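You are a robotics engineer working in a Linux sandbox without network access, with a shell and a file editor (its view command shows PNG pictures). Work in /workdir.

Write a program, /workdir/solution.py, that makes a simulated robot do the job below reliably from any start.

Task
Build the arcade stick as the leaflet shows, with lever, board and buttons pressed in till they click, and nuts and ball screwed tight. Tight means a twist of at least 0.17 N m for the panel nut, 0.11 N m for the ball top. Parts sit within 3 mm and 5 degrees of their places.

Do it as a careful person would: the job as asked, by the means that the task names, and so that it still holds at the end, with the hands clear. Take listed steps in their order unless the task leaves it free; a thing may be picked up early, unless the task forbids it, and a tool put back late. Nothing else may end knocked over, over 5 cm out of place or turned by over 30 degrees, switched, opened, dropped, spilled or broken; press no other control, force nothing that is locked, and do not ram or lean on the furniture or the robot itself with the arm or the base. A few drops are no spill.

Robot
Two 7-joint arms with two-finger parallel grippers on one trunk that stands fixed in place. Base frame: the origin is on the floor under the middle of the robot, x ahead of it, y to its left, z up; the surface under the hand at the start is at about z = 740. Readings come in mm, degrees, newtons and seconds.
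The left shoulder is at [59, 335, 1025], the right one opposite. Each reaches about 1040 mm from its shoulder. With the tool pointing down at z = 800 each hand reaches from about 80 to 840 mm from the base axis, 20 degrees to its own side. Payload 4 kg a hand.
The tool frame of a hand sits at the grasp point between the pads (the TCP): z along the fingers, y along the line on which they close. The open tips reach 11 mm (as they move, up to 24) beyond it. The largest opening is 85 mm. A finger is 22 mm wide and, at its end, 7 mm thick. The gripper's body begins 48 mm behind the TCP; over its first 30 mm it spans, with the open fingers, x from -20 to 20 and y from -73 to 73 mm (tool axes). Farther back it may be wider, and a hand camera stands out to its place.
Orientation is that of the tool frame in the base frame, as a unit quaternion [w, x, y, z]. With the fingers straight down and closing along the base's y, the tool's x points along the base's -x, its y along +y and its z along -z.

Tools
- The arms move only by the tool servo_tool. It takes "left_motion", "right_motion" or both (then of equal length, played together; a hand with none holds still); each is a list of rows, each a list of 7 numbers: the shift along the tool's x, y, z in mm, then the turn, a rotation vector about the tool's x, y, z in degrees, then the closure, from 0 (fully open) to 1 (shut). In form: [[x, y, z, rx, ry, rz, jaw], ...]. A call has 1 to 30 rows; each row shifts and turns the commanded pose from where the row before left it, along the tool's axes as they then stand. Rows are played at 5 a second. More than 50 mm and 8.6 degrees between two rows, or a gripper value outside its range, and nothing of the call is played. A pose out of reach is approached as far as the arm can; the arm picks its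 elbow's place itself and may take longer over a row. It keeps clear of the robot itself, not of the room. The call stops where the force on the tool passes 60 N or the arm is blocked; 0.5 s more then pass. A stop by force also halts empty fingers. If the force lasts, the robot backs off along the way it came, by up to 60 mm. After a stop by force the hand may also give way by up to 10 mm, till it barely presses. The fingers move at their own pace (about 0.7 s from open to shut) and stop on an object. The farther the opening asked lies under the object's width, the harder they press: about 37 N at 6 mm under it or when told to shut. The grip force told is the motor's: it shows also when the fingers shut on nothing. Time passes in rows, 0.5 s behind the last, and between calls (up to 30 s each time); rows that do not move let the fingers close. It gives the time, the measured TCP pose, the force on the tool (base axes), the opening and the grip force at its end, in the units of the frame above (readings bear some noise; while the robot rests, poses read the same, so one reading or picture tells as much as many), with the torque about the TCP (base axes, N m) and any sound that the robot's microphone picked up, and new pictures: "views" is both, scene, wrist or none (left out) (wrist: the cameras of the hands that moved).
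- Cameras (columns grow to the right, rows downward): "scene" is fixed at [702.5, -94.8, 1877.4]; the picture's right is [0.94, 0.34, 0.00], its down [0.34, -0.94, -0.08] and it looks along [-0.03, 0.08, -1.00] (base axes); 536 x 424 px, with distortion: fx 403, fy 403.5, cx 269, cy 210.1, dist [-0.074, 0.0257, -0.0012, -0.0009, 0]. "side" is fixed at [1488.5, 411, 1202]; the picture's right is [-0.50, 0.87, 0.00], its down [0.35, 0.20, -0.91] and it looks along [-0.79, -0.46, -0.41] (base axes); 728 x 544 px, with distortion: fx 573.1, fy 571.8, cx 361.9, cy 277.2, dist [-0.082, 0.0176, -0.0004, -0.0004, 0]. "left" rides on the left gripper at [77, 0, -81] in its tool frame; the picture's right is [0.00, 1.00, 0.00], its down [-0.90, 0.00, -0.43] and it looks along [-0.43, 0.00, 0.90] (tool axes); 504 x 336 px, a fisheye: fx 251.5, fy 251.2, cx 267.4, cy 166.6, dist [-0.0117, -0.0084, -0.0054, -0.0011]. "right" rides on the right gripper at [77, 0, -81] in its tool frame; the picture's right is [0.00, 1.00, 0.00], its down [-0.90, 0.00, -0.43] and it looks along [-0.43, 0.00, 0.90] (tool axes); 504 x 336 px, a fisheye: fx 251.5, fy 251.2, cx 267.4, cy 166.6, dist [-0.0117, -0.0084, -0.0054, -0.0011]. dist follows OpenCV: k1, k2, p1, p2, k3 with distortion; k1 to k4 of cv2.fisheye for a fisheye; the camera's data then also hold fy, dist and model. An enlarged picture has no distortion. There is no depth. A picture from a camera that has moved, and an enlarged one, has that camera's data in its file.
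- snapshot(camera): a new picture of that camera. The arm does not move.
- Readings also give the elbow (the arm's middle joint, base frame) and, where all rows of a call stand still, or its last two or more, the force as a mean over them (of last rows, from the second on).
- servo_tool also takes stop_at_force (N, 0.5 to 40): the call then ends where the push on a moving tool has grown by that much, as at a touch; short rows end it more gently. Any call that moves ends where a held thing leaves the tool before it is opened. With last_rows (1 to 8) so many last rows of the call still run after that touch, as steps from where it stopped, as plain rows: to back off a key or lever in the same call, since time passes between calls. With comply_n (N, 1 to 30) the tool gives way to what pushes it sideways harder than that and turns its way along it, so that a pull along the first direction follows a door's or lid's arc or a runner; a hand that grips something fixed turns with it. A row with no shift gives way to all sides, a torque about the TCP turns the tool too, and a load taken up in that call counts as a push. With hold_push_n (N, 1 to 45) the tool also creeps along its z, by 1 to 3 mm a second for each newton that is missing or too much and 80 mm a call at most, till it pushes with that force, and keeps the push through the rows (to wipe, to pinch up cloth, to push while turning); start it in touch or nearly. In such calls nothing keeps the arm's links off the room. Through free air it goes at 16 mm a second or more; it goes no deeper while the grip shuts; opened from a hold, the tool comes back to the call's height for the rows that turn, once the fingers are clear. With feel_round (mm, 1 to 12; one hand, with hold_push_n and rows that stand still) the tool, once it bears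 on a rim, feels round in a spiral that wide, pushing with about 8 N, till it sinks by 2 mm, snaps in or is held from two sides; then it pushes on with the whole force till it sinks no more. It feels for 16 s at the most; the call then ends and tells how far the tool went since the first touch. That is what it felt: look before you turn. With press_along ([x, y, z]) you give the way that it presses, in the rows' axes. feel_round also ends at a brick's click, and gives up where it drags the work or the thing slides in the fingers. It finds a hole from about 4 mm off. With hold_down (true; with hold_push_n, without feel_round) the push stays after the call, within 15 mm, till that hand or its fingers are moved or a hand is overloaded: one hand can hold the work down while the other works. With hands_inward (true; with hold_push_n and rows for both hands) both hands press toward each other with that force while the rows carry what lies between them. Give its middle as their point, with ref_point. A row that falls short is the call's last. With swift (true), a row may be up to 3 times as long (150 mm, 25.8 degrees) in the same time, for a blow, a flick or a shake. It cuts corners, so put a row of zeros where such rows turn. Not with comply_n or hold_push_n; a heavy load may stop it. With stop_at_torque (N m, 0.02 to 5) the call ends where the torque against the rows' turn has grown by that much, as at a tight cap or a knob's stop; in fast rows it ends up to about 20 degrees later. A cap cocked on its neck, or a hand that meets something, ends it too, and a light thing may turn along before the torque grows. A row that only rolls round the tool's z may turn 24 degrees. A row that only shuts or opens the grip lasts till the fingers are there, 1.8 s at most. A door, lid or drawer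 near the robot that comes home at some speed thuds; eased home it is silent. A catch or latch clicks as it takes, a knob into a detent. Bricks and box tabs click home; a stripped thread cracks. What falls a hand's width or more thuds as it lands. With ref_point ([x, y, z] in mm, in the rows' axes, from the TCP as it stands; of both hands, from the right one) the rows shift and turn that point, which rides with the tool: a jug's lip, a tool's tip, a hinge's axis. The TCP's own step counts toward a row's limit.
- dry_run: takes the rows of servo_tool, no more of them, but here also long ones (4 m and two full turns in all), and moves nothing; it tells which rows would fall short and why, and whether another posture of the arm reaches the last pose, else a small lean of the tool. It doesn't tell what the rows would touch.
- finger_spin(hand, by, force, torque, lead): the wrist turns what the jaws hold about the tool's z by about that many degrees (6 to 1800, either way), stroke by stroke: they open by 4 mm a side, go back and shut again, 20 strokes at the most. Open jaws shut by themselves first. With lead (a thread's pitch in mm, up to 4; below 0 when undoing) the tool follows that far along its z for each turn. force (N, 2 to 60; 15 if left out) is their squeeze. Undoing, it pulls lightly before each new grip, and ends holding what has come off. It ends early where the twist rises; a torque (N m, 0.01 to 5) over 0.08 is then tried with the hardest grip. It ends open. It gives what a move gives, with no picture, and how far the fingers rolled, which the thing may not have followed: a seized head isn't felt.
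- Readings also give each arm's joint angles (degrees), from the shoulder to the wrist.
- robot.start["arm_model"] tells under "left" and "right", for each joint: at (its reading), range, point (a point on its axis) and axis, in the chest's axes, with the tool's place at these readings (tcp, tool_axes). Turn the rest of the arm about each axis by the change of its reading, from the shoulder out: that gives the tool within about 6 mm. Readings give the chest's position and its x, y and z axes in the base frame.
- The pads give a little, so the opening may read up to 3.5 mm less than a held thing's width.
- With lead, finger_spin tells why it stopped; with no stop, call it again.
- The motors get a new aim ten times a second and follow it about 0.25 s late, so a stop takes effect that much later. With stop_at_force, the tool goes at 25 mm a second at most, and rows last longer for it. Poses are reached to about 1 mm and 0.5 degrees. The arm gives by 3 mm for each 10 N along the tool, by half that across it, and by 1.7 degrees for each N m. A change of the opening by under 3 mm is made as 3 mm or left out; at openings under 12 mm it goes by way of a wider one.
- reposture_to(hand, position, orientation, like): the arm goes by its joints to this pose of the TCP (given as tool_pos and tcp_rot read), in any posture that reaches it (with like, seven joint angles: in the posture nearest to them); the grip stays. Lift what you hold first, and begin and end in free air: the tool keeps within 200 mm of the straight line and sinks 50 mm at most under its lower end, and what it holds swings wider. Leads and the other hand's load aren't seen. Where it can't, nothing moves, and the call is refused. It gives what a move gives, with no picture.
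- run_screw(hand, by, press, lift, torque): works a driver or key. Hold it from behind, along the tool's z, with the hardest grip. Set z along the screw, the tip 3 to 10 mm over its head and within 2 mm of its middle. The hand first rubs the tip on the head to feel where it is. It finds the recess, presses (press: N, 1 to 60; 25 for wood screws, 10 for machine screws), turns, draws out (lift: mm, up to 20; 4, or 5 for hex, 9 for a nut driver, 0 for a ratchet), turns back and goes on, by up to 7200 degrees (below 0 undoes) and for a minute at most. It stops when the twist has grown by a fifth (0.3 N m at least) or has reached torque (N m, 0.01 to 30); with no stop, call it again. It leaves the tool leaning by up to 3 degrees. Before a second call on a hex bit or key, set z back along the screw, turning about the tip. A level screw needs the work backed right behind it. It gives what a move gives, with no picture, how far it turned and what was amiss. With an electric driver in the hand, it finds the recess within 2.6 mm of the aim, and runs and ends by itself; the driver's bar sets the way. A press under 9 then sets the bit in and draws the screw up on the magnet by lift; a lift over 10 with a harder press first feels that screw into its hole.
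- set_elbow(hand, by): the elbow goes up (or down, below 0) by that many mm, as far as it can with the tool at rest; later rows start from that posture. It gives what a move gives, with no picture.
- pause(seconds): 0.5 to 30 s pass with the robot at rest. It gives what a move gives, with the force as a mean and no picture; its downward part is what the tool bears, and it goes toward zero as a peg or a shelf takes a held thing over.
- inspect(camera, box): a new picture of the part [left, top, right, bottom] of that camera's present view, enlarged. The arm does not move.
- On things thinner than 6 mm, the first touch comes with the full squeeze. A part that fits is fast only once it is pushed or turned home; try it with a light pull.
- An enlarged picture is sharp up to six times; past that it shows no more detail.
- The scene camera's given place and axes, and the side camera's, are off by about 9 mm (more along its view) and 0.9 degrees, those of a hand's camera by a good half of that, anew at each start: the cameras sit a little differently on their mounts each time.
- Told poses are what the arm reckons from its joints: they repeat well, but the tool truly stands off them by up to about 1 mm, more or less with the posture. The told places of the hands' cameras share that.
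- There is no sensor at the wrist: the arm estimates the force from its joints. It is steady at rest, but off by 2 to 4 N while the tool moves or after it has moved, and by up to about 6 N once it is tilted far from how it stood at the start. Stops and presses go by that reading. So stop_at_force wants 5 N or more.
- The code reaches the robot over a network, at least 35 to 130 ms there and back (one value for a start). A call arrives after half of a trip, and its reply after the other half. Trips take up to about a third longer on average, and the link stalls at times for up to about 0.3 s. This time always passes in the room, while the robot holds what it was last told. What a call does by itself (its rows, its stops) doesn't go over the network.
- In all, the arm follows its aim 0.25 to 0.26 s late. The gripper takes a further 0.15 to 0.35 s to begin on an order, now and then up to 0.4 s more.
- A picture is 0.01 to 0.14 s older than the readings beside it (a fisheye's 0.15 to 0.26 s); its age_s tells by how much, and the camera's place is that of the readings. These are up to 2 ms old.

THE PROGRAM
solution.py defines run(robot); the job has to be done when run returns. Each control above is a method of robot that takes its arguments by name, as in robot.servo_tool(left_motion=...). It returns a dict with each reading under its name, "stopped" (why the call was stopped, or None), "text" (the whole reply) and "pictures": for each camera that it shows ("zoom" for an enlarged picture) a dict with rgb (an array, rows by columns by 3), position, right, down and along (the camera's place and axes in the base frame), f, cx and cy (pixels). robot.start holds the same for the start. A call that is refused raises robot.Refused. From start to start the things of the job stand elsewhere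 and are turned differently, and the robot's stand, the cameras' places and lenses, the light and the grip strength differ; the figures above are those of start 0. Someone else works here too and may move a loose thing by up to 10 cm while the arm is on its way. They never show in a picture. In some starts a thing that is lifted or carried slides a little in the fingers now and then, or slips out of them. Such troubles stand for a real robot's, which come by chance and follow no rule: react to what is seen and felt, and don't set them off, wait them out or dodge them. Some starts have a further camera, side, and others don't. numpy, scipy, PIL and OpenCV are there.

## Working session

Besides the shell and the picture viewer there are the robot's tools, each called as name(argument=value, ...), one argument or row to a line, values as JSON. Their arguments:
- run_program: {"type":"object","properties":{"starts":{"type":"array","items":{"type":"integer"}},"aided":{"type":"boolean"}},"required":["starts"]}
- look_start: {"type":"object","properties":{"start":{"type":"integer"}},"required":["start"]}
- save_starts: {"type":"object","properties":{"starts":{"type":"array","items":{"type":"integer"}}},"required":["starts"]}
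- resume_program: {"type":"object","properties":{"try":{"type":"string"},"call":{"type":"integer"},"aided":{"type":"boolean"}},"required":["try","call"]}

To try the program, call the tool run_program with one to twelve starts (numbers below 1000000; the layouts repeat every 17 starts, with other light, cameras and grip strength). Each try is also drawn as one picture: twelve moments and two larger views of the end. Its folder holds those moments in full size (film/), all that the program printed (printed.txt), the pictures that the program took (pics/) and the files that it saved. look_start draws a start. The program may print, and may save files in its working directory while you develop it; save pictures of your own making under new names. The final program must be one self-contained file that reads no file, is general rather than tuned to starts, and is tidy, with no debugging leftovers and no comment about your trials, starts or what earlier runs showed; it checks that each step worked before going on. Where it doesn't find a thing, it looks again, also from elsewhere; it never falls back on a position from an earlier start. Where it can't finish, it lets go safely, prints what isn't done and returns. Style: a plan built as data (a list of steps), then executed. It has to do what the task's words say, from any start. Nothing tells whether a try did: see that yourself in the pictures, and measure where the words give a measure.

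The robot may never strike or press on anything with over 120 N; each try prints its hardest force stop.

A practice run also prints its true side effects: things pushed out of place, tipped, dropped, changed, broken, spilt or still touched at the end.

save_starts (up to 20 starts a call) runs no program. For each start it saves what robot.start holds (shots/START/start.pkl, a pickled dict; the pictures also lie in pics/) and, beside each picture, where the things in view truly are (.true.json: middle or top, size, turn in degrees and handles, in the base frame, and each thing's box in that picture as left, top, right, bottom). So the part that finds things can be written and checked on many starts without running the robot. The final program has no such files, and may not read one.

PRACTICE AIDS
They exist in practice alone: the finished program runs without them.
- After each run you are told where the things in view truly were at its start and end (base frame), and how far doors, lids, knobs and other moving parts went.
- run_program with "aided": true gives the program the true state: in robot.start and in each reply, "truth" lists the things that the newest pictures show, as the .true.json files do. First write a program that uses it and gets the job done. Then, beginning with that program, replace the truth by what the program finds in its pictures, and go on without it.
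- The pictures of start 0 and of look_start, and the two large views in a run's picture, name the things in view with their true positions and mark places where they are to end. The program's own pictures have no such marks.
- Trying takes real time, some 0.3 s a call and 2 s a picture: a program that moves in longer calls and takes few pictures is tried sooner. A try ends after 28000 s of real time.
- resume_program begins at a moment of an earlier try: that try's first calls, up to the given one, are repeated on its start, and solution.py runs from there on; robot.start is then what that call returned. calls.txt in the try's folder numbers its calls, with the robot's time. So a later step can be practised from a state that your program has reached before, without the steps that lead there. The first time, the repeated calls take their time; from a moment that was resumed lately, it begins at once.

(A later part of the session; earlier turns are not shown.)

```bash
cd /workdir && cat src/h_bench.py src/g_sight.py
```

```text
# ---------------------------------------------------------------- what lies where

HOVER = 70.0
WRIST_SPREAD, SCENE_SPREAD = np.array([3, 3, 5, 0.4, 0.4, 0.4]), np.array([6, 6, 10, 0.7, 0.7, 0.7])
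UNSEEN = [(Solid(boxes=[((250, -650, TABLE), (1200, 300, 1010))]), np.eye(4))]


class Bench:
    """The two hands, the things on the table, and the cameras that tell where these are."""

    def __init__(self, robot):
        self.robot, readings = robot, dict(robot.start)
        self.hands = [Hand(robot, name, readings) for name in ("left", "right")]
        self.things = kit()
        self.leaflet, self.case, self.panel = self.things[:3]
        self.scene_fix, self.overview, self.table = np.eye(4), None, None
        self.leaflet_home = None

    def bodies(self, *but):
        """What stands in the way."""
        if self.leaflet.pose is None:
            return UNSEEN
        but += tuple(hand.load for hand in self.hands)
        return [body for thing in self.things if thing.pose is not None and thing not in but for body in thing.bodies()]

    # getting about

    def best_way(self, hands, ways, opening, but=(), roll=0):
        return cheapest(next(hand.feasible(ways, self.bodies(*but), opening, roll), None) for hand in hands)

    def park(self, hand):
        """Puts a hand aside, out of the other's way and of the scene camera's sight."""
        if not hand.parked:
            side = 1 if hand.name == "left" else -1
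            way = next(hand.feasible([Way([tool_pose((270, side * 630, 1110), side * 55)])], [], 85))
            hand.travel(way.posture, way.poses[0], self.bodies())
            hand.parked = True

    def go(self, way):
        """Takes a way's hand to where the way begins."""
        for other in self.hands:
            if other is not way.hand:
                self.park(other)
        way.hand.travel(way.posture, way.poses[0], self.bodies())

    # the scene camera

    def photograph(self):
        for hand in self.hands:
            self.park(hand)
        whole = self.robot.snapshot(camera="scene")["pictures"]["scene"]
        size = np.array(whole["rgb"].shape[1::-1])
        tile = size // 3 + 6
        corners = [(size - tile) * ij // 2 for ij in np.ndindex(3, 3)]
        self.overview = [whole] + [self.robot.inspect(camera="scene", box=np.r_[c, c + tile].tolist())["pictures"]["zoom"]
                                   for c in corners]

    def table_view(self, floor=TABLE):
        """The last overview as seen straight down, with what is out of the arms' reach hidden."""
        whole, *tiles = [Shot(picture, self.scene_fix) for picture in self.overview]
        view = top_view(whole, tiles, (170, -700), (1250, 620), floor)
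        P = view.on_plane(np.dstack(np.meshgrid(*map(np.arange, view.size))), floor)
        reach = np.min([np.hypot(*(P - hand.arm.shoulder)[..., :2].T).T for hand in self.hands], 0)
        view.hide(((reach > 1120) | (P[..., 0] < 190)).astype(np.uint8))
        return view

    def loose(self):
        return [thing for thing in self.things if thing.seat is None and thing not in [hand.load for hand in self.hands]]

    def missing(self):
        return [thing for thing in self.loose() if thing.pose is None]

    def survey(self):
        """Finds the loose things in the last overview: on the table, or else in or on the case.

        A pose that a hand's camera has measured is kept for as long as the overview bears it out.
        """
        for thing in self.loose():
            thing.last = thing.last if thing.pose is None else thing.middle
        handled = [(t.name, t.pose) for t in self.loose() if t.pose is not None and t.pose is t.measured]
        found = identify(self.table_view(), self.loose(), self.on_table)
        for thing in self.loose():
            T = found.get(thing, thing.pose if thing in (self.leaflet, self.case) else None)
            thing.pose = next((P for name, P in handled if name == thing.name and T is not None and thing.same_spot(P, T)), T)
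            thing.measured = None if thing.pose is T else thing.pose
        small = [thing for thing in self.missing() if thing.kind is not PANEL]
        if small and self.case.pose is not None:
            floor = TABLE + (FLOOR if self.panel.seat is None else DECK)
            view = self.table_view(floor)
            view.hide(1 - silhouette(view, CASE.solid, self.case.pose))
            for thing in self.things:
                if thing.seat is not None and thing.name in [t.name for t in small]:
                    view.hide(silhouette(view, thing.solid, self.case.pose @ thing.seat))
            for thing, T in identify(view, small, self.on_table, floor).items():
                thing.pose = T
        trace("survey", [t.name for t in self.missing()], report_moves(self))

    def look_round(self):
        """Looks for missing things with the hands' cameras, from one place after another."""
        for x, y in itertools.product((320, 560, 800), (-330, 0, 330)):
            ways = [Way([tool_pose((x, y, TABLE + height), yaw, lean)], height / 20 + lean / 12)
                    for height in (200, 340) for yaw in range(0, 360, 45) for lean in (0, 25)]
            way = self.missing() and self.best_way(self.hands, ways, 85)
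            if way:
                self.go(way)
                way.hand.open_to(85)
                shot = way.hand.look()
                shot.hide(silhouette(shot, gripper(85), way.hand.pose))
                view = top_view(shot, [], (x - 300, y - 300), (x + 300, y + 300), TABLE)
                for thing in self.loose():
                    if thing.pose is not None and thing is not self.leaflet:
                        view.hide(silhouette(view, thing.solid, thing.pose, 3.0))
                for thing, T in identify(view, self.missing(), self.on_table).items():
                    thing.pose = T
                trace("look round", x, y, [t.name for t in self.missing()], shot=view, items=[(t.solid, t.pose) for t in self.loose() if t.pose is not None])

    def take_stock(self):
        """Finds all loose things afresh; looks again, and from elsewhere, for those that don't show."""
        for _ in range(2):
            self.photograph()
            self.survey()
            if not self.missing():
                return
        self.look_round()
        for thing in self.missing():
            if thing.solid.radius > 70:
                raise Trouble(f"the {thing.name} is nowhere to be seen")

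    def measure_table(self, shot):
        """Finds the stretch of table to work on: what the parts span, and on to its near and left edges where they show."""
        feet = np.vstack([apply(T, solid.cloud) for solid, T in self.bodies(self.leaflet)])[:, :2]
        span = np.array([feet.min(0), feet.max(0)])
        self.table = span.copy()
        for axis, end, out in ((0, 0, -1), (1, 1, 1)):
            P = np.full((110, 100, 3), TABLE)
            P[..., axis] = span[end, axis] + out * np.arange(-6, 324, 3)[:, None]
            P[..., 1 - axis] = np.linspace(*span[:, 1 - axis], 100)
            tone = shot.colours(shot.project(P), shot.tone)
            step = np.linalg.norm(np.median(tone[4:] - tone[:-4], axis=1), axis=1)
            if step.max() > 4:
                self.table[end, axis] = P[max(2, np.argmax(step > 4)), 0, axis]

    def inset(self, P):
        """How far points lie within that stretch."""
        return np.minimum(P[..., :2] - self.table[0], self.table[1] - P[..., :2]).min(-1)

    def on_table(self, P):
        """Whether a part of this kit could lie there."""
        near = min(np.linalg.norm((P - hand.arm.shoulder)[:2]) for hand in self.hands) < 1050
        return near and (self.table is None or P[0] > self.table[0, 0] - 15 and self.inset(P) > -120)

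    # the cameras' true places

    def calibrate(self, hand):
        """Finds how the hand's camera sits, by looking at standing buttons from all round. Gives where these are."""
        marks = [t for t in self.things if t.kind is BUTTON and t.pose is not None and t.rest == "upright"]
        if len(marks) < 3:
            raise Trouble("too few buttons show")
        P = np.array([apply(t.pose, CAP) for t in marks])
        crowd = np.exp(-(np.linalg.norm(P[:, None] - P, axis=2) / 150) ** 2).sum(1)
        ways = [Way([tool_pose(p + Z * height, yaw) for height in (125, 34)], 6 * (t.colour == "yellow") - 2 * crowd[i], i)
                for i, (t, p) in enumerate(zip(marks, P)) for yaw in range(0, 360, 45)]
        way = self.best_way([hand], ways, 85, roll=125)
        if not way:
            raise Trouble(f"the {hand.name} camera gets no view of the buttons")
        self.go(way)
        hand.open_to(85)
        shots = []
        for by in (-120, 120, 120):
            hand.roll(by, self.bodies())
            shots.append(hand.look())
        hand.fix, P, _ = adjust_camera(mark_sightings(shots, marks, P, 50), P, 25.0, WRIST_SPREAD)
        for height, rolls in ((125, (0, -120, -120)), (34, (0, 120, 120))):
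            hand.move(frame(hand.aim[:3, :3], P[way.note] + Z * height))
            for by in rolls:
                if by:
                    hand.roll(by, self.bodies())
                shots.append(hand.look(P[way.note], 35))
        hand.move(backed(hand.aim, 90))
        for reach in (12, 4, 3):
            seen = mark_sightings(shots, marks, P, reach)
            hand.fix, P, misses = adjust_camera(seen, P, 25.0, WRIST_SPREAD)
        count = np.bincount([i for (_, i, *_), miss in zip(seen, misses) if miss < 4], minlength=len(marks))
        trace("calibrated", hand.name, count, way.note, np.median(misses), hand.fix[:3, 3], rotvec(hand.fix))
        if count[way.note] < 5:
            raise Trouble(f"the {hand.name} camera's views of a button don't agree")
        return [(thing, p) for thing, p, n in zip(marks, P, count) if n > 1]

    def get_bearings(self):
        """Finds all things and how the three cameras sit."""
        for hand in self.hands:
            hand.move(shifted(hand.aim, Z * max(0, 1070 - hand.pose[2, 3])), 30)
        self.photograph()
        self.survey()
        marks = [mark for hand in self.hands for mark in self.calibrate(hand)]
        scene = Shot(self.overview[0])
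        seen = [(scene, i, scene.project(apply(thing.pose, CAP)), None) for i, (thing, _) in enumerate(marks)]
        self.scene_fix = adjust_camera(seen, np.array([p for _, p in marks]), 0.1, SCENE_SPREAD)[0]
        self.survey()
        if self.missing():
            self.take_stock()
        self.measure_table(Shot(self.overview[0], self.scene_fix))

    # the hands' cameras

    def locate(self, hand, thing, reach=25.0, pivot=None):
        """Measures a thing on the table from where the hand stands; it may have swung far round a pivot.

        Gives how well it showed, and its pose as seen.
        """
        solid = thing.solid
        large = solid.radius > 70
        shot = hand.look() if large else hand.look(thing.middle, solid.radius + reach + 8)
        if large:
            turns, pivot = (range(-4, 5, 2), thing.middle) if pivot is None else (range(-30, 31, 2), pivot)
            starts = [fit_resting(shot, solid, [shifted(turned(thing.pose, Z * a, pivot), Z * up) for a in turns], reach, True, 4)[1]
                      for up in (0, -4, 4)]
            score, T = best_fit(shot, solid, starts, [3, 3, 3, 0, 0, 1])
        else:
            spot = thing.middle - Z * apply(thing.kind.rests[thing.rest], solid.middle)[2]
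            fits = {rest: fit_resting(shot, solid, poses, reach, len(poses) > 1, 5)
                    for rest in thing.kind.rests for poses in [resting(thing.kind, rest, spot, 7.5)]}
            score, T = fits[max(fits, key=lambda rest: fits[rest][0] + 0.1 * (rest == thing.rest))]
            T = thing.nearest_twin(T)
        if score < CLEAR or thing.kind is BUTTON and colour_share(shot, thing, T) < 0.3:
            trace("lost", thing.name, score, shot=shot, items=[(solid, T)])
            thing.vain.append(thing.middle)
            thing.measured = None
            raise Trouble(f"the {thing.name} is not where it was")
        trace("locate", thing.name, score, T[:3, 3] - thing.pose[:3, 3], gap(T, thing.pose)[1], shot=shot, items=[(solid, T)])
        thing.pose = thing.measured = shifted(T, Z * large * (thing.pose[2, 3] - T[2, 3]))
        return score, T

    def locate_seat(self, hand, point):
        """Measures the case, most exactly round this point of it."""
        case = self.case
        for step in (0, 25, 25):
            hand.move(backed(hand.aim, step) @ frame(p=-0.4 * step * X))
            T = self.locate(hand, case, 12)[1]
            P = apply(T, point)
            shot = hand.look(P, 50)
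            starts = [T] + [T for _, T in search(shot, case.solid, [T], 6)]
            score, T = best_fit(shot, case.solid, starts, [1, 1, 0, 0, 0, 0.05], pivot=P)
            trace("seat", score, apply(T, point) - P, T[:2, 3], bearing(T[:3, 0]), shot=shot, items=[(case.solid, T)])
            if score > CLEAR:
                case.pose = shifted(T, Z * (TABLE - T[2, 3]))
                return
        raise Trouble("the case does not show clearly")

    def check_load(self, hand):
        """Measures how the held thing sits between the fingers. Tells whether it was seen well."""
        solid, T = hand.load.solid, hand.pose @ hand.hold
        large = solid.radius > 70
        shot = hand.look() if large else hand.look(apply(T, solid.middle), solid.radius + 14)
        shot.blockers = shot.blockers[:1]
        axes, grip = hand.pose[:3, :3], apply(T, hand.grip.point)
        poses = [turned(T, axes[:, 1] * a, grip) for a in ([0] if solid.sphere else np.array([0, -1, 1, -2, 2]) * (3 if large else 8))]
        found = search(shot, solid, poses, 8, (X, Y) if large else (axes[:, 1], axes[:, 2]))
        freedom = [3, 2, 3, 3, 4, 3] if large else [1, 0.5, 4, 0, 0, 0] if solid.sphere else [1, 0.5, 4, 1, 5, 1]
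        score, seen = best_fit(shot, solid, [T] + [T for _, T in found[:2]], freedom, axes=axes, pivot=grip)
        ray = grip - shot.eye
        sunk = (apply(seen, hand.grip.point) - grip) @ axes[:, 2]
        if abs(sunk) < 2.5:
            seen = shifted(seen, -sunk * (axes[:, 2] if large else ray / (ray @ axes[:, 2])))
        hold = inverse(hand.pose) @ seen
        trace("load", hand.load.name, score, sunk, apply(hold, hand.grip.point) - apply(hand.hold, hand.grip.point), rotvec(hold @ inverse(hand.hold)), shot=shot, items=[(solid, seen)])
        if score > CLEAR:
            hand.hold = hold
        return score > CLEAR


# ---------------------------------------------------------------- finding things

SURE, CLEAR = 0.24, 0.4
PLAIN = (BUTTON, BALL, SMALL, NUT)
CAP = np.array([0.0, 0.0, 27.0])


def colour_share(shot, thing, T):
    """How much of its silhouette has the thing's colour, and how little of what is just round it."""
    solid, tint = thing.kind.solid, tints(shot)[thing.colour]
    hull = cv2.convexHull(shot.project(apply(T, solid.cloud)).astype(np.float32))[:, 0]
    middle = shot.project(apply(T, solid.middle))
    inside = (middle + (hull - middle) * np.array([0.35, 0.55, 0.7, 0.85])[:, None, None]).reshape(-1, 2)
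    around = hull + unit(hull - middle) * 5 * shot.scale(apply(T, solid.middle))
    share = min(1.0, shot.colours(inside, tint).mean() / (0.5 if thing.kind in PLAIN else 0.25))
    return float(share * (1 - shot.colours(around, tint).mean() * (thing.colour in BUTTON_HOLES)))


def resting(kind, rest, spot, step=None):
    """The poses of a kind that rests so with its middle over a spot."""
    period = 360 if rest == "lying" else kind.period
    step = step or np.clip(600 / kind.solid.radius, 6, 20)
    lie = kind.rests[rest]
    lie = shifted(lie, -apply(lie, kind.solid.middle) * (1, 1, 0))
    return [flat(*spot, yaw) @ lie for yaw in np.linspace(0, period, max(1, math.ceil(period / step)), endpoint=False)]


def fit_resting(shot, solid, poses, reach, turns=True, tries=3):
    """The best of the poses, slid and turned on the surface that they rest on: (agreement, pose)."""
    best = 0.0, poses[0]
    for _, T in search(shot, solid, poses, reach)[:tries]:
        step = min(4.0, 200 / solid.radius)
        for near in (15.0, 4.0) if reach > 30 else (4.0,):
            options = [turned(T, Z * step * k, apply(T, solid.middle)) for k in (range(-2, 3) if turns else [0])]
            T = (search(shot, solid, options, near) or [(0, T)])[0][1]
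        T = refine([shot], solid, T, [4, 4, 0, 0, 0, 4 * turns])
        best = max(best, (agreement(shot, solid, T), T), key=lambda pair: pair[0])
    return best


def case_facing(shot, T):
    """The case's outline is the same after half a turn; its studs, pegs and brackets are not."""
    options = [T, T @ flat(0, 0, 0, 180)]
    return max(options, key=lambda T: sum(score for score, _ in search(shot, CASE_MARKS, [T], 4)))


def round_spots(view, inner, outer, count):
    """Pixels of a top view that edges run round at about these radii."""
    dx, dy = np.meshgrid(*[np.arange(-outer, outer + 1.0)] * 2)
    r2 = np.maximum(dx * dx + dy * dy, 1)
    ring = (r2 >= inner ** 2) * (r2 <= outer ** 2) / r2 ** 1.5
    field = edge_field(view, 1.0)[1:-1, 1:-1]
    heat = sum(cv2.filter2D(field[..., k], -1, np.float32(ring * lobes), borderType=cv2.BORDER_CONSTANT)
               for k, lobes in enumerate((dx * dx - dy * dy, 2 * dx * dy)))
    heat = cv2.GaussianBlur(heat, (0, 0), 2.0) * (view.hidden == 0)
    spots = []
    while len(spots) < count:
        v, u = np.unravel_index(heat.argmax(), heat.shape)
        spots.append(np.array([u, v], float))
        cv2.circle(heat, (int(u), int(v)), outer + 4, -1, -1)
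    return spots


def sightings(view, thing, spots, floor):
    """How well the thing fits at each of the spots that have its colour: (score, pose) pairs."""
    kind, out = thing.kind, []
    patch = np.dstack(np.meshgrid(*[np.linspace(-0.5, 0.5, 9) * kind.solid.radius] * 2))
    for uv in spots:
        if view.colours(uv + patch, tints(view)[thing.colour]).mean() > (0.15 if kind in PLAIN else 0.02):
            for rest, lie in kind.rests.items():
                height = apply(lie, kind.solid.middle)[2]
                poses = resting(kind, rest, view.on_plane(uv, floor + height) - height * Z)
                score, T = fit_resting(view, kind.solid, poses, 0.65 * kind.solid.radius, len(poses) > 1)
                out.append((score * colour_share(view, thing, T) * (1 if rest == kind.usual else 0.8), T))
    return out


def large_sighting(view, thing):
    kind = thing.kind
    if kind is LEAFLET:
        poses = [flat(x, y, TABLE, yaw) @ kind.rests["upright"]
                 for x in range(450, 900, 100) for y in range(-400, 100, 100) for yaw in range(-28, 22, 7)]
        poses = [T for _, T in search(view, kind.solid, poses, 70)[:20]]
        return fit_resting(view, kind.solid, poses, 39)
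    if thing.solid is not kind.solid:
        poses = [turned(thing.pose, Z * a, thing.middle) for a in range(-40, 41, 4)]
        return fit_resting(view, thing.solid, [T for _, T in search(view, thing.solid, poses, 150)[:5]], 39)
    poses = [T for _, T in search(view, kind.solid, resting(kind, "upright", (750, 50, TABLE)), 480)[:10]]
    score, T = fit_resting(view, kind.solid, poses, 39)
    return score, case_facing(view, T) if kind is CASE else T


def identify(view, things, possible, floor=TABLE):
    """Gives each thing the best possible place in a top view that no other has a better claim to: {thing: pose}."""
    found = {}

    def claim(thing, score, T):
        P = apply(T, thing.kind.solid.middle)
        if score > SURE and thing not in found and view.shows(view.project(P)) and (thing.kind is LEAFLET or possible(P)):
            found[thing] = T
            view.hide(silhouette(view, thing.solid, T, 3.0))

    for thing in [t for kind in (LEAFLET, PANEL, CASE) for t in things if t.kind is kind]:
        claim(thing, *large_sighting(view, thing))
    claims = []
    for kinds, inner, outer, count in (((LEVER, BOARD), 14, 32, 30), ((*PLAIN, COVER, SLEEVE), 5, 19, 42)):
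        group, seen = [t for t in things if t.kind in kinds], {}
        spots = round_spots(view, inner, outer, count) if group else []
        for thing in group:
            if thing.name not in seen:
                seen[thing.name] = sightings(view, thing, spots, floor)
        claims += [(thing, score, T) for thing in group for score, T in seen[thing.name]]
    for thing, score, T in sorted(claims, key=lambda c: -c[1] * c[0].likelihood(c[2]) * c[0].solid.radius ** 0.3):
        claim(thing, score, T)
    return found


def adjust_camera(observations, marks, looseness, spread):
    """Finds how a camera sits off its told pose, from (shot, mark's index, pixel, distance) observations of level marks.

    looseness: by how many mm the marks may be off; spread: the same for the camera, in mm and degrees.
    Gives the camera's correction, the marks, and by how much each observation misses.
    """
    if len(observations) < 3:
        raise Trouble("too few buttons show")

    def model(x):
        return frame(rot(x[3:6] * spread[3:]), x[:3] * spread[:3]), marks + looseness * x[6:].reshape(-1, 2) @ [X, Y]

    def misses(x):
        fix, P = model(x)
        for shot, *_ in observations:
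            shot.pose = shot.told @ fix
        return np.array([[*(shot.project(P[i]) - uv) / (0.6 if shot.fisheye else 0.5),
                          (np.linalg.norm(P[i] - shot.eye) / far - 1) / 0.01 if far else 0] for shot, i, uv, far in observations])

    x, weights = np.zeros(6 + 2 * len(marks)), np.ones((len(observations), 1))
    for width in (12, 6, 3, 2, 2):
        x = least_squares(lambda x: np.r_[x, (misses(x) * weights).ravel()], x, max_nfev=4).x
        miss = np.linalg.norm(misses(x), axis=1)
        weights = 1 / np.sqrt(1 + (miss[:, None] / width) ** 2)
    return *model(x), miss


def mark_sightings(shots, marks, places, reach):
    """Where the pictures show the caps of standing buttons that are expected at these places."""
    out = []
    for shot in shots:
        for i, (thing, P) in enumerate(zip(marks, places)):
            ray = unit(P - shot.eye)
            if shot.shows(shot.project(P), 20) and min(-ray[2], ray @ shot.pose[:3, 2]) > 0.7:
                starts = [fit_resting(shot, BUTTON.solid, [frame(p=P - CAP + ray * off)], reach, False, 1)[1] for off in (0, -7, 7)]
                T = max((refine([shot], BUTTON.solid, T, [4, 4, 4, 0, 0, 0]) for T in starts), key=lambda T: agreement(shot, BUTTON.solid, T))
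                if agreement(shot, BUTTON.solid, T) * colour_share(shot, thing, T) > 0.4:
                    seen = apply(T, CAP)
                    out.append((shot, i, shot.project(seen), None if shot.fisheye else np.linalg.norm(seen - shot.eye)))
    return out
```

```bash
cd /workdir && cat src/f_hand.py
```

```text
# ---------------------------------------------------------------- the hands

SPAN = (262.0, 726.0)
STAND = 125.0
PUSH = 50.0


class Trouble(Exception):
    """A step didn't go as it should; it may after a fresh look."""


class Defeat(Exception):
    """Something went wrong that the hands can't mend."""


def tip(opening):
    """How far the fingertips reach beyond the TCP."""
    return math.sqrt(57 ** 2 - (opening / 2 - 5.5) ** 2) - 32.8


def hand_spheres(opening):
    """The gripper and its camera as spheres (x, y, z, r) in the tool frame."""
    h, t = opening / 2, tip(opening)
    half = [(x, h + 1, t - 1, 1) for x in (-10, 10)] + [(x, h + 6, t - 1, 1) for x in (-10, 10)]
    half += [(x, h + 3.5, t - z, 3.5) for x in (-7.5, 0, 7.5) for z in (3.5, 11, 19, 27, 34)]
    half += [(x, h + 9, t - z, 4) for x in (-4, 4) for z in (10, 19, 28)]
    half += [(x, h + y, t - 48, 11) for x in (-7, 7) for y in (7, 17)]
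    half += [(x, 44 + opening / 5.3, -70, 13) for x in (-6, 6)]
    half += [(0, 22, -68, 20), (-41, 10, -84, 16), (52, 25, -131, 23)]
    rest = [(0, 0, -68, 20), (80, 0, -87, 25), (50, 0, -100, 22), (0, 0, -100, 41), (0, 0, -130, 43)]
    rest += [(0, 0, z, 48) for z in (-165, -205, -245, -280)]
    return np.array(half + [(x, -y, z, r) for x, y, z, r in half] + rest, float)


def gripper(opening):
    """What the fingers hide from the hand's camera."""
    h, t = opening / 2, tip(opening)
    side = [((-11, h, t - 38), (11, h + 7.5, t)), ((-8, h, t - 38), (8, h + 13, t - 8)), ((-19.5, h - 2, t - 62), (19.5, h + 30, t - 38))]
    other = [((a[0], -b[1], a[2]), (b[0], -a[1], b[2])) for a, b in side]
    return Solid(boxes=side + other + [((-20, -60, -100), (20, 60, -48))])


def placed(poses, spheres):
    return np.einsum("...ij,nj->...ni", poses[..., :3, :3], spheres[:, :3]) + poses[..., None, :3, 3]


class Way:
    """Tool poses that follow each other, the first in free air; note says what they are for."""

    def __init__(self, poses, cost=0.0, note=None, hand=None, posture=None):
        self.poses, self.cost, self.note, self.hand, self.posture = poses, cost, note, hand, posture


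def cheapest(ways):
    return min((way for way in ways if way), key=lambda way: way.cost, default=None)


class Hand:
    def __init__(self, robot, name, readings):
        self.robot, self.name, self.readings = robot, name, readings
        chest = frame(np.array(readings["chest axes"], float).T, readings["chest position"])
        self.arm = Kinematics(readings["arm_model"][name], chest)
        x, y, _ = self.arm.shoulder
        self.trunk = [(Solid([(-20, 0, 35, TABLE, 1900), (x, -y, 80, TABLE, 1500)]), np.eye(4))]
        self.opening = min(85.0, self.width)
        self.load = self.hold = self.grip = self.source = None
        self.lens = readings["pictures"][name]
        self.mount = inverse(self.pose) @ Shot(self.lens).told
        self.fix = np.eye(4)
        self.aim, self.parked, self.sounds = self.pose, False, []

    # readings

    def read(self, key):
        return self.readings[f"{self.name}_{key}"]

    @property
    def pose(self):
        w, x, y, z = self.read("tcp_rot")
        return frame(Rotation.from_quat([x, y, z, w]).as_matrix(), self.read("tool_pos"))

    @property
    def joints(self):
        return np.array(self.read("joint angles"), float)

    @property
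    def force(self):
        return np.array(self.read("ft_force"), float)

    @property
    def width(self):
        return float(self.read("width"))

    @property
    def clicked(self):
        """Whether the last catch that was heard went home and not loose."""
        return re.findall("snap|click|pop", " ".join(self.sounds))[-1:] in (["snap"], ["click"])

    @property
    def popped(self):
        return "pop" in " ".join(self.sounds) and not self.clicked

    # what it can do

    def spheres(self):
        """The hand's spheres with points all over its load."""
        own = hand_spheres(min(85.0, self.width))
        if self.load is None:
            return own
        cloud = self.load.solid.cloud
        axes = [np.linspace(a, b, 2 + int((b - a) / 25)) for a, b in zip(cloud.min(0), cloud.max(0))]
        points = np.vstack([cloud[::1 + len(cloud) // 50], list(itertools.product(*axes))])
        points = points[self.load.solid.distance(points) < 1]
        return np.vstack([own, np.c_[apply(self.hold, points), np.zeros(len(points))]])

    def arm_room(self, points, bodies):
        s = np.linspace(0.1, 1, 10)[:, None]
        links = np.concatenate([points[:, None, a] + s * (points[:, None, b] - points[:, None, a]) for a, b in ((1, 3), (3, 5))], 1)
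        radii = np.r_[[54] * 9, 64, [50] * 9, 58]
        return np.minimum(clearance(bodies + self.trunk, links, radii), (links[..., 2] - radii).min(1) - TABLE)

    def feasible(self, ways, bodies, opening, roll=0):
        """Yields the ways that the arm can follow clear of the bodies, about the cheapest first."""
        ways = [w for w in ways if all(SPAN[0] < s < SPAN[1] for s in self.arm.span(np.array(w.poses)))]
        if not ways:
            return
        spheres, goals = hand_spheres(opening), np.array([w.poses for w in ways])
        spheres = np.vstack([spheres @ flat(0, 0, 0, a) for a in np.linspace(-roll, roll, 1 + 2 * math.ceil(roll / 30))])
        centres, radii = placed(goals, spheres), spheres[:, 3]
        free = ((centres[..., 2] - radii).min((1, 2)) > TABLE + 0.5) & ((centres[..., 0] - radii).min((1, 2)) > STAND)
        room = np.full(len(ways), -1.0)
        room[free] = clearance(bodies, centres[free], radii).min(1)
        stretch = np.maximum(self.arm.span(goals).max(1) - 670, 0)
        cost = np.array([w.cost for w in ways]) + 12 / (1 + np.maximum(room, 0)) + stretch / 20
        order = [i for i in np.argsort(cost, kind="stable") if room[i] > 0]
        for first in range(0, len(order), 16):
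            batch = np.array(order[first:first + 16])
            index, Q = self.arm.postures(goals[batch, -1])
            index, extra = batch[index], np.zeros(len(Q))
            for k in reversed(range(goals.shape[1])):
                if not len(Q):
                    break
                Q, good = self.arm.solve(goals[index, k], Q)
                points, slack = self.arm.chain(Q)[1], self.arm.slack(Q)
                room = self.arm_room(points, bodies)
                extra = np.maximum(extra, 20 / (3 + np.maximum(room, 0)) + 20 / np.maximum(slack, 1))
                good &= (room > 0) & (slack > 5) & (np.abs(Q[:, 6]) < max(45, 170 - roll))
                index, Q, extra = index[good], Q[good], extra[good]
            total = cost[index] + extra + np.abs(Q[:, 2]) / 60 + np.abs(Q - self.joints).max(1) / 90
            ranked = np.argsort(total)
            for i in ranked[np.sort(np.unique(index[ranked], return_index=True)[1])]:
                yield Way(ways[index[i]].poses, total[i], ways[index[i]].note, self, Q[i])

    def route(self, goal, bodies):
        """Postures that lead to the goal clear of the bodies: lifting the arm at the shoulder, or else by a detour."""
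        spheres = self.spheres()

        def room(Q):
            T, points, _ = self.arm.chain(Q)
            centres, radii = placed(T, spheres), spheres[:, 3]
            return np.min([clearance(bodies + self.trunk, centres, radii), (centres[..., 2] - radii).min(1) - TABLE,
                           self.arm_room(points, bodies) + 10], 0)

        def clear(a, b, need):
            return self.arm.slack(b) > 3 and room(np.linspace(a, b, 2 + int(np.abs(b - a).max() / 2.5))).min() >= need

        ends, lifts = room([self.joints, goal]).min() - 1.5, (0, 5, 10, 18, 30, 45, 60)
        pairs = sorted(itertools.product(lifts, lifts), key=lambda pair: sum(pair) + 4 * np.count_nonzero(pair))
        plain = [-np.outer(pair, np.eye(7)[1]) for pair in pairs]
        detours = np.random.default_rng(0).uniform(-1, 1, (300, 2, 7)) * (25, 25, 15, 25, 15, 25, 0) - 15 * np.eye(7)[1]
        detours = sorted(detours, key=np.linalg.norm)
        for need, (up, down) in itertools.product((min(15, ends), min(5, ends - 1)), plain + detours):
            stops = [self.joints, self.joints + up, goal + down, goal]
            if all(clear(stops[i], stops[i + 1], need) for i in (2, 0, 1)):
                return stops
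        raise Trouble(f"the {self.name} arm finds no free way")

    # moving

    def call(self, control, **arguments):
        reply = getattr(self.robot, control)(**arguments)
        self.readings.update({key: value for key, value in reply.items() if key != "pictures"})
        self.sounds += [reply["heard"]] if reply.get("heard") else []
        if self.load and "left the tool" in (reply["stopped"] or ""):
            self.aim = self.pose
            self.play([], 4)
        if self.load and self.width < 2.5:
            thing, self.load, self.aim = self.load, None, self.pose
            thing.pose, thing.last = None, self.pose[:3, 3]
            raise Trouble(f"the {thing.name} has slipped out of the fingers")
        return reply

    def swing(self, posture, pose=None, halvings=2):
        """Goes straight by the joints to a posture; in two halves, where the robot finds no way."""
        T = self.arm.chain(posture)[0][0] if pose is None else pose
        x, y, z, w = Rotation.from_matrix(T[:3, :3]).as_quat().tolist()
        try:
            reply = self.call("reposture_to", hand=self.name, position=T[:3, 3].tolist(), orientation=[w, x, y, z],
                              like=posture.tolist())
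        except self.robot.Refused:
            if not halvings:
                raise
            self.swing((self.joints + posture) / 2, None, halvings - 1)
            return self.swing(posture, pose, halvings - 1)
        self.aim = self.pose if reply["stopped"] else T
        if reply["stopped"]:
            raise Trouble(f"the {self.name} arm stopped on its way: {reply['stopped']}")

    def travel(self, posture, pose, bodies):
        """Goes clear of the bodies to a posture, whose tool pose is given."""
        stops, self.parked = self.route(posture, bodies), False
        vias = []
        for a, b in zip(stops, stops[1:]):
            pieces = math.ceil((np.abs(b - a) / ([55] * 6 + [150])).max())
            vias += [a + (b - a) * (i + 1) / pieces for i in range(pieces)]
        for q in vias[:-1]:
            self.swing(q)
        self.swing(posture, pose)

    def play(self, poses, still=0, **options):
        """Goes through the poses, a row each, and stays for some rows more."""
        jaw = float(np.clip(1 - self.opening / 85, 0, 1))
        steps = [inverse(a) @ b for a, b in zip([self.aim] + poses, poses)]
        rows = [[*S[:3, 3].tolist(), *rotvec(S).tolist(), jaw] for S in steps] + [[0.0] * 6 + [jaw]] * still
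        for first in range(0, len(rows), 30):
            reply = self.call("servo_tool", **{self.name + "_motion": rows[first:first + 30]}, **options)
            if reply["stopped"]:
                break
        self.aim = self.pose if reply["stopped"] or "hold_push_n" in options else ([self.aim] + poses)[-1]
        return reply

    def move(self, goal, pace=20.0, still=0, **options):
        """A straight move of pace mm a row."""
        shift, turn = gap(self.aim, goal)
        return self.play(glide(self.aim, goal, max(1, math.ceil(max(shift, 3.5 * turn) / pace))), still, **options)

    def press(self, seated, above):
        """Comes down on a part that stands so far above its seat, and pushes ever harder till it clicks.

        The arm gives sideways under load; the aim is corrected for that, so that the push stays straight.
        """
        self.move(shifted(seated, Z * (above + 6)), 10, 2)
        rest = self.force
        self.move(shifted(seated, -Z * 2), 3, 1, stop_at_force=7)
        trace("touch", self.pose[:3, 3] - seated[:3, 3])
        for _ in range(14):
            felt, drift = self.force - rest, (self.pose - seated)[:3, 3]
            if self.clicked or felt[2] > PUSH - 2:
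                break
            aside = np.clip(0.25 * felt - 0.5 * drift, -3, 3) * (1, 1, 0)
            if self.move(shifted(self.aim, aside - Z * np.clip(0.3 * (PUSH - felt[2]), 1.5, 5)), 2.5, 3)["stopped"]:
                break
        trace("pressed", self.force - rest, (self.pose - seated)[:3, 3], self.sounds)
        if not self.clicked:
            self.play([], 15, hold_push_n=45)
            trace("leaned", self.force - rest, (self.pose - seated)[:3, 3], self.sounds)
            self.play([], 10, hold_push_n=1)
        self.move(shifted(seated, Z * 10), 5)

    def twist(self, by):
        """Rolls the tool about its own axis, clockwise as seen from above."""
        rows = max(1, math.ceil(abs(by) / 23))
        return self.play([self.aim @ flat(0, 0, 0, by * (i + 1) / rows) for i in range(rows)])

    def wind_back(self, to):
        """Twists till the last joint stands so many degrees short of the middle of its range."""
        self.twist(-to - self.joints[6] * self.arm.roll_sense)

    def settle(self, point, along):
        """Bobs the hand, whose joints stick a little, till it stands level with the point along a direction."""
        for _ in range(10):
            short = (point - self.pose[:3, 3]) @ along
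            trace("settle", short)
            if abs(short) < 0.16:
                return
            goal = shifted(self.aim, 0.5 * short * along)
            self.play([shifted(goal, Z * 2), goal], 1)

    def tap_for_hole(self, sunk, rise):
        """Dips the load, from so far up, at one spot after another till it goes down to the sunk pose's height."""
        spots = [r * heading(a) for r in np.arange(0, 3, 0.25) for a in range(0, 360, 10)]
        lag = np.zeros(3)
        for _ in range(40):
            low = shifted(sunk, spots[0] - lag)
            self.play([shifted(low, Z * rise * k) for k in (1, 1, 0.7, 0.35, 0)], 2)
            off = (self.pose - sunk)[:3, 3]
            trace("tap", spots[0], off, self.force)
            if off[2] < 1.3:
                return True
            lag = 0.5 * (lag + (self.pose - low)[:3, 3] * (1, 1, 0))
            spots = [spot for spot in spots if np.linalg.norm((spot - off)[:2]) > 0.55] or spots
            self.play([shifted(low, Z * rise)])
        return False

    def stroke(self, by, opening, height):
        """Takes a knob on an upright thread with the fingers so far open, and turns it.

        The aim follows where the knob holds the hand, so that the two don't push each other sideways.
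        """
        self.open_to(self.grip.width + 5)
        self.wind_back(by / 2)
        self.move(tool_pose((*self.aim[:2, 3], height), bearing(self.aim[:3, 0])), 2, 1)
        self.open_to(opening)
        for _ in range(4):
            self.twist(by / 4)
            across = self.aim[:3, 1]
            trace("stroke", (self.pose - self.aim)[:3, 3] @ across, self.force @ across, self.read("grip_force"), self.aim[:3, 3], self.sounds)
            self.move(shifted(self.aim, 0.5 * across * ((self.pose - self.aim)[:3, 3] @ across)))

    def spin(self, by, torque, **options):
        """Screws on what is between the fingers. Gives the turns made, and the twist that it took in the end, if any."""
        reply = self.call("finger_spin", hand=self.name, by=by, lead=PITCH, torque=torque, **options)
        self.aim, self.opening, why = self.pose, self.width, reply["stopped"] or ""
        slipped = re.search(r"at about ([0-9.]+) N m", why)
        trace("spun", reply["fingers rolled"], why, self.sounds)
        return reply["fingers rolled"] / 360, float(slipped[1]) if slipped else torque if "torque asked" in why else 0.0

    def roll(self, by, bodies):
        """Turns the last joint alone."""
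        self.travel(self.joints + by * np.eye(7)[6], self.aim @ flat(0, 0, 0, by * self.arm.roll_sense), bodies)

    def open_to(self, opening):
        self.opening = float(np.clip(opening, 0, 85))
        return self.play([], 1)

    def release(self, opening):
        """Leaves the load where it is."""
        self.load.pose, self.load = self.pose @ self.hold, None
        self.open_to(opening)

    def look(self, P=None, half=60.0):
        """A picture from the hand's camera: the whole view, or what lies within half mm of P, enlarged."""
        self.play([], 1)
        if P is None:
            shot = Shot(self.call("snapshot", camera=self.name)["pictures"][self.name], self.fix)
        else:
            whole = Shot(self.lens)
            whole.pose = self.pose @ self.mount @ self.fix
            r = np.clip(half * whole.scale(P), 30, whole.size.min() / 2 - 1)
            uv = np.clip(whole.project(P), r, whole.size - r - 1)
            picture = self.call("inspect", camera=self.name, box=np.r_[uv - r, uv + r].round().astype(int).tolist())
            shot = Shot(picture["pictures"]["zoom"], self.fix)
            shot = Shot(reduced(picture["pictures"]["zoom"], min(1.0, 3.0 / shot.scale(P))), self.fix)
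        shot.blockers = [(gripper(self.width), self.pose)] + (self.load.bodies(self.pose @ self.hold) if self.load else [])
        return shot
```

```bash
cd /workdir && python3 audit.py 053; grep -n '^## ' runs/053_start105/log.txt | grep -n -i -E 'lever|TROUBLE|survey' | cut -c1-220 | head -30
```

```text
== 053_start104 snaps 13 pops 1 other 
   felt board0.5 nut5.8 nut6.1 sleev0.3 dust-0.4
   low; shift:lever -2.56 rot1 v006; locate:blue 0.49 v055; shift:small 1.00 rot8 v066; shift:small 0.43 rot8 v073
   nut 880,900,412T,960,710,490T taps . ball 55,55,38,55,55,55,55,55,2T
== 053_start105 snaps 13 pops 1 other 
   TROUBLE fit the lever the lever is not where it was 
   TROUBLE fit the lever the lever is not where it was 
   felt board4.8 board3.1 nut5.5 nut5.9 red3.6 yello3.7 green3.6 blue3.6 blue4.6 sleev1.4 dust-0.4
   low; lost:lever 0.06 v003; locate:lever 0.48 v004; shift:lever -3.07 rot7 v005; lost:lever 0.13 v008; shift:board -2.56 rot0 v020; shift:small -0.05 rot8 v068
   nut 880,900,373T,910,900,335T taps . ball 55,55,55,55,55,55,2T
== 053_start106 snaps 12 pops 0 other {'thud'}
   TROUBLE fit the board the board has slipped out of the fingers 
   felt board5.1 board5.2 board4.1 board2.7 panel0.8 nut5.6 nut5.7 red4.3 sleev0.6 dust-0.2
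   low; shift:board -2.55 rot1 v022; seat:0.56 0.56 v033; shift:small 0.40 rot8 v072; shift:small 0.94 rot7 v079
   nut 930,900,325T,870,720,578T taps .,. ball 55,55,55,55,55,55,37T
== 053_start107 snaps 14 pops 2 other 
   felt lever1.5 board0.7 nut5.4 nut5.7 sleev42.1 sleev10.1 dust31.3 dust31.4 dust31.4 dust-0.5
   low; shift:small 0.11 rot9 v002; shift:board -2.87 rot0 v016; shift:small 0.05 rot9 v070
   nut 850,900,438T,950,900,336T taps . ball 55,55,55,55,55,55,10T
1:16:## survey [] 
4:85:## survey []  leaflet>23@[601, -299, 873]u case>17@[630, -26, 773]u lever>18@[902, -249, 766]l board>16@[1011, -223, 746]u sleeve>21@[326, -189, 760]u dust cover>19@[434, -156, 746]u ball>18@[277, 48, 757]u nut>21@[
11:111:## stage lever right 61.28 [ 0.52 -0.17 -0.84] [ 0.27 0.47 -0.84] [ 588.11 -113.  766. ]
12:120:## lost lever 0.06 v003
13:121:## TROUBLE fit the lever the lever is not where it was 
14:136:## survey []  case>190@[609, 162, 773]u lever>148@[937, -393, 766]l
15:137:## stage lever right 32.50 [ 0.59 0.31 -0.74] [ 0.58 -0.33 -0.74] [587.  -36.89 766. ]
16:143:## locate lever 0.48 [-2.04 2.13 0. ] 0.41 v004
17:148:## took lever 32.10 32.50
18:155:## load lever 0.70 -3.07 [ 1.94 1.55 -2.86] [-0.08 -6.88 -0.16] v005
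19:161:## stage lever right 52 [ 0.23 0.41 -0.88] [ 0.44 -0.76 -0.47] [ 550. -135. 740.]
20:169:## locate lever 0.63 [ 5.1 -1.29 0. ] 0.20 v006
21:174:## took lever 52.10 52
22:182:## load lever 0.59 -0.79 [-1.61 0.2 -0.17] [ 0.04 -0.4  0.02] v007
23:197:## lost lever 0.13 v008
24:198:## TROUBLE fit the lever the lever is not where it was 
25:212:## survey []  lever>447@[543, -182, 766]l
26:213:## stage lever left 52 [ 0.07 -0.46 -0.88] [ 0.76 0.44 -0.47] [ 610. -105. 740.]
27:219:## locate lever 0.79 [-0.25 1.01 0. ] 0.00 v009
28:224:## took lever 52.10 52
29:231:## load lever 0.77 -0.47 [ 0.26 -0.12 -0.94] [-0.46 0.69 -0.06] v010
30:242:## locate lever 0.80 [1.39 0.7 0. ] 0.41 v011
31:247:## took lever 52.10 52
34:259:## load lever 0.82 -1.16 [-1.25 -0.3 -0. ] [-0.15 -0.04 -0.25] v014
```

```bash
cd /workdir && grep -n '^## ' runs/053_start106/log.txt | grep -i -E 'board|TROUBLE|survey|round|dust' | cut -c1-260 | head -40; ls runs/053_start106 | grep -v -E '^v[0-9]|^s[0-9]'
```

```text
15:## survey [] 
84:## survey []  leaflet>15@[665, -195, 873]u case>16@[710, 149, 773]u panel>13@[985, 180, 754]u sleeve>20@[354, -9, 760]u dust cover>18@[648, 328, 746]u ball>18@[483, 84, 757]u nut>21@[322, -52, 745]u small button>20@[391, 137, 753]l red button>18@[527, 159, 
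86:## case ('left', array([-60., 180.]), np.float64(0.0)) ['dust cover']
87:## stage dust cover left 19.20 [ 0. 0. -1.] [ 0. 0. -1.] [ 279.94 -135.  740. ]
97:## locate dust cover 0.90 [-2.1  0.79 0. ] 0.00 v001
102:## took dust cover 19.70 19.20
108:## load dust cover 0.87 -0.96 [ 0.04 0.08 -0.2 ] [-0.1 -1.19 -0.01] v002
237:## stage board left 41.64 [ 0.8 -0.25 -0.54] [-0.22 -0.81 -0.54] [565. -15. 740.]
243:## locate board 0.92 [-4.34 3.31 0. ] 0.34 v013
248:## took board 34.00 41.64
253:## TROUBLE fit the board the board has slipped out of the fingers 
267:## survey ['board']  leaflet>55@[666, -250, 873]u case>165@[651, 302, 773]u dust cover>591@[280, -135, 746]u
278:## survey ['board'] 
283:## look round 320 -330 ['board'] v014
290:## look round 320 0 ['board'] v015
298:## look round 320 330 ['board'] v016
304:## look round 560 -330 ['board'] v017
311:## look round 560 0 [] v018
320:## locate board 0.83 [1.03 1.8 0. ] 0.38 v019
325:## took board 34.00 34
338:## load board 0.86 -2.55 [ 1.11 0.02 -2.55] [-0.28 -0.15 0.59] v022
1042:## locate dust cover 0.83 [ 0.05 -0.99 0. ] 0.00 v089
1047:## took dust cover 19.20 19.20
1060:## load dust cover 0.84 -0.88 [-0.1 -0.12 -0. ] [-0.08 -1.12 -0.01] v092
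1072:## built dust cover 0.91 [-1.12 0.92 3.23] [] v093
calls.txt
film
film.png
log.txt
pics
printed.txt
solution.py
```

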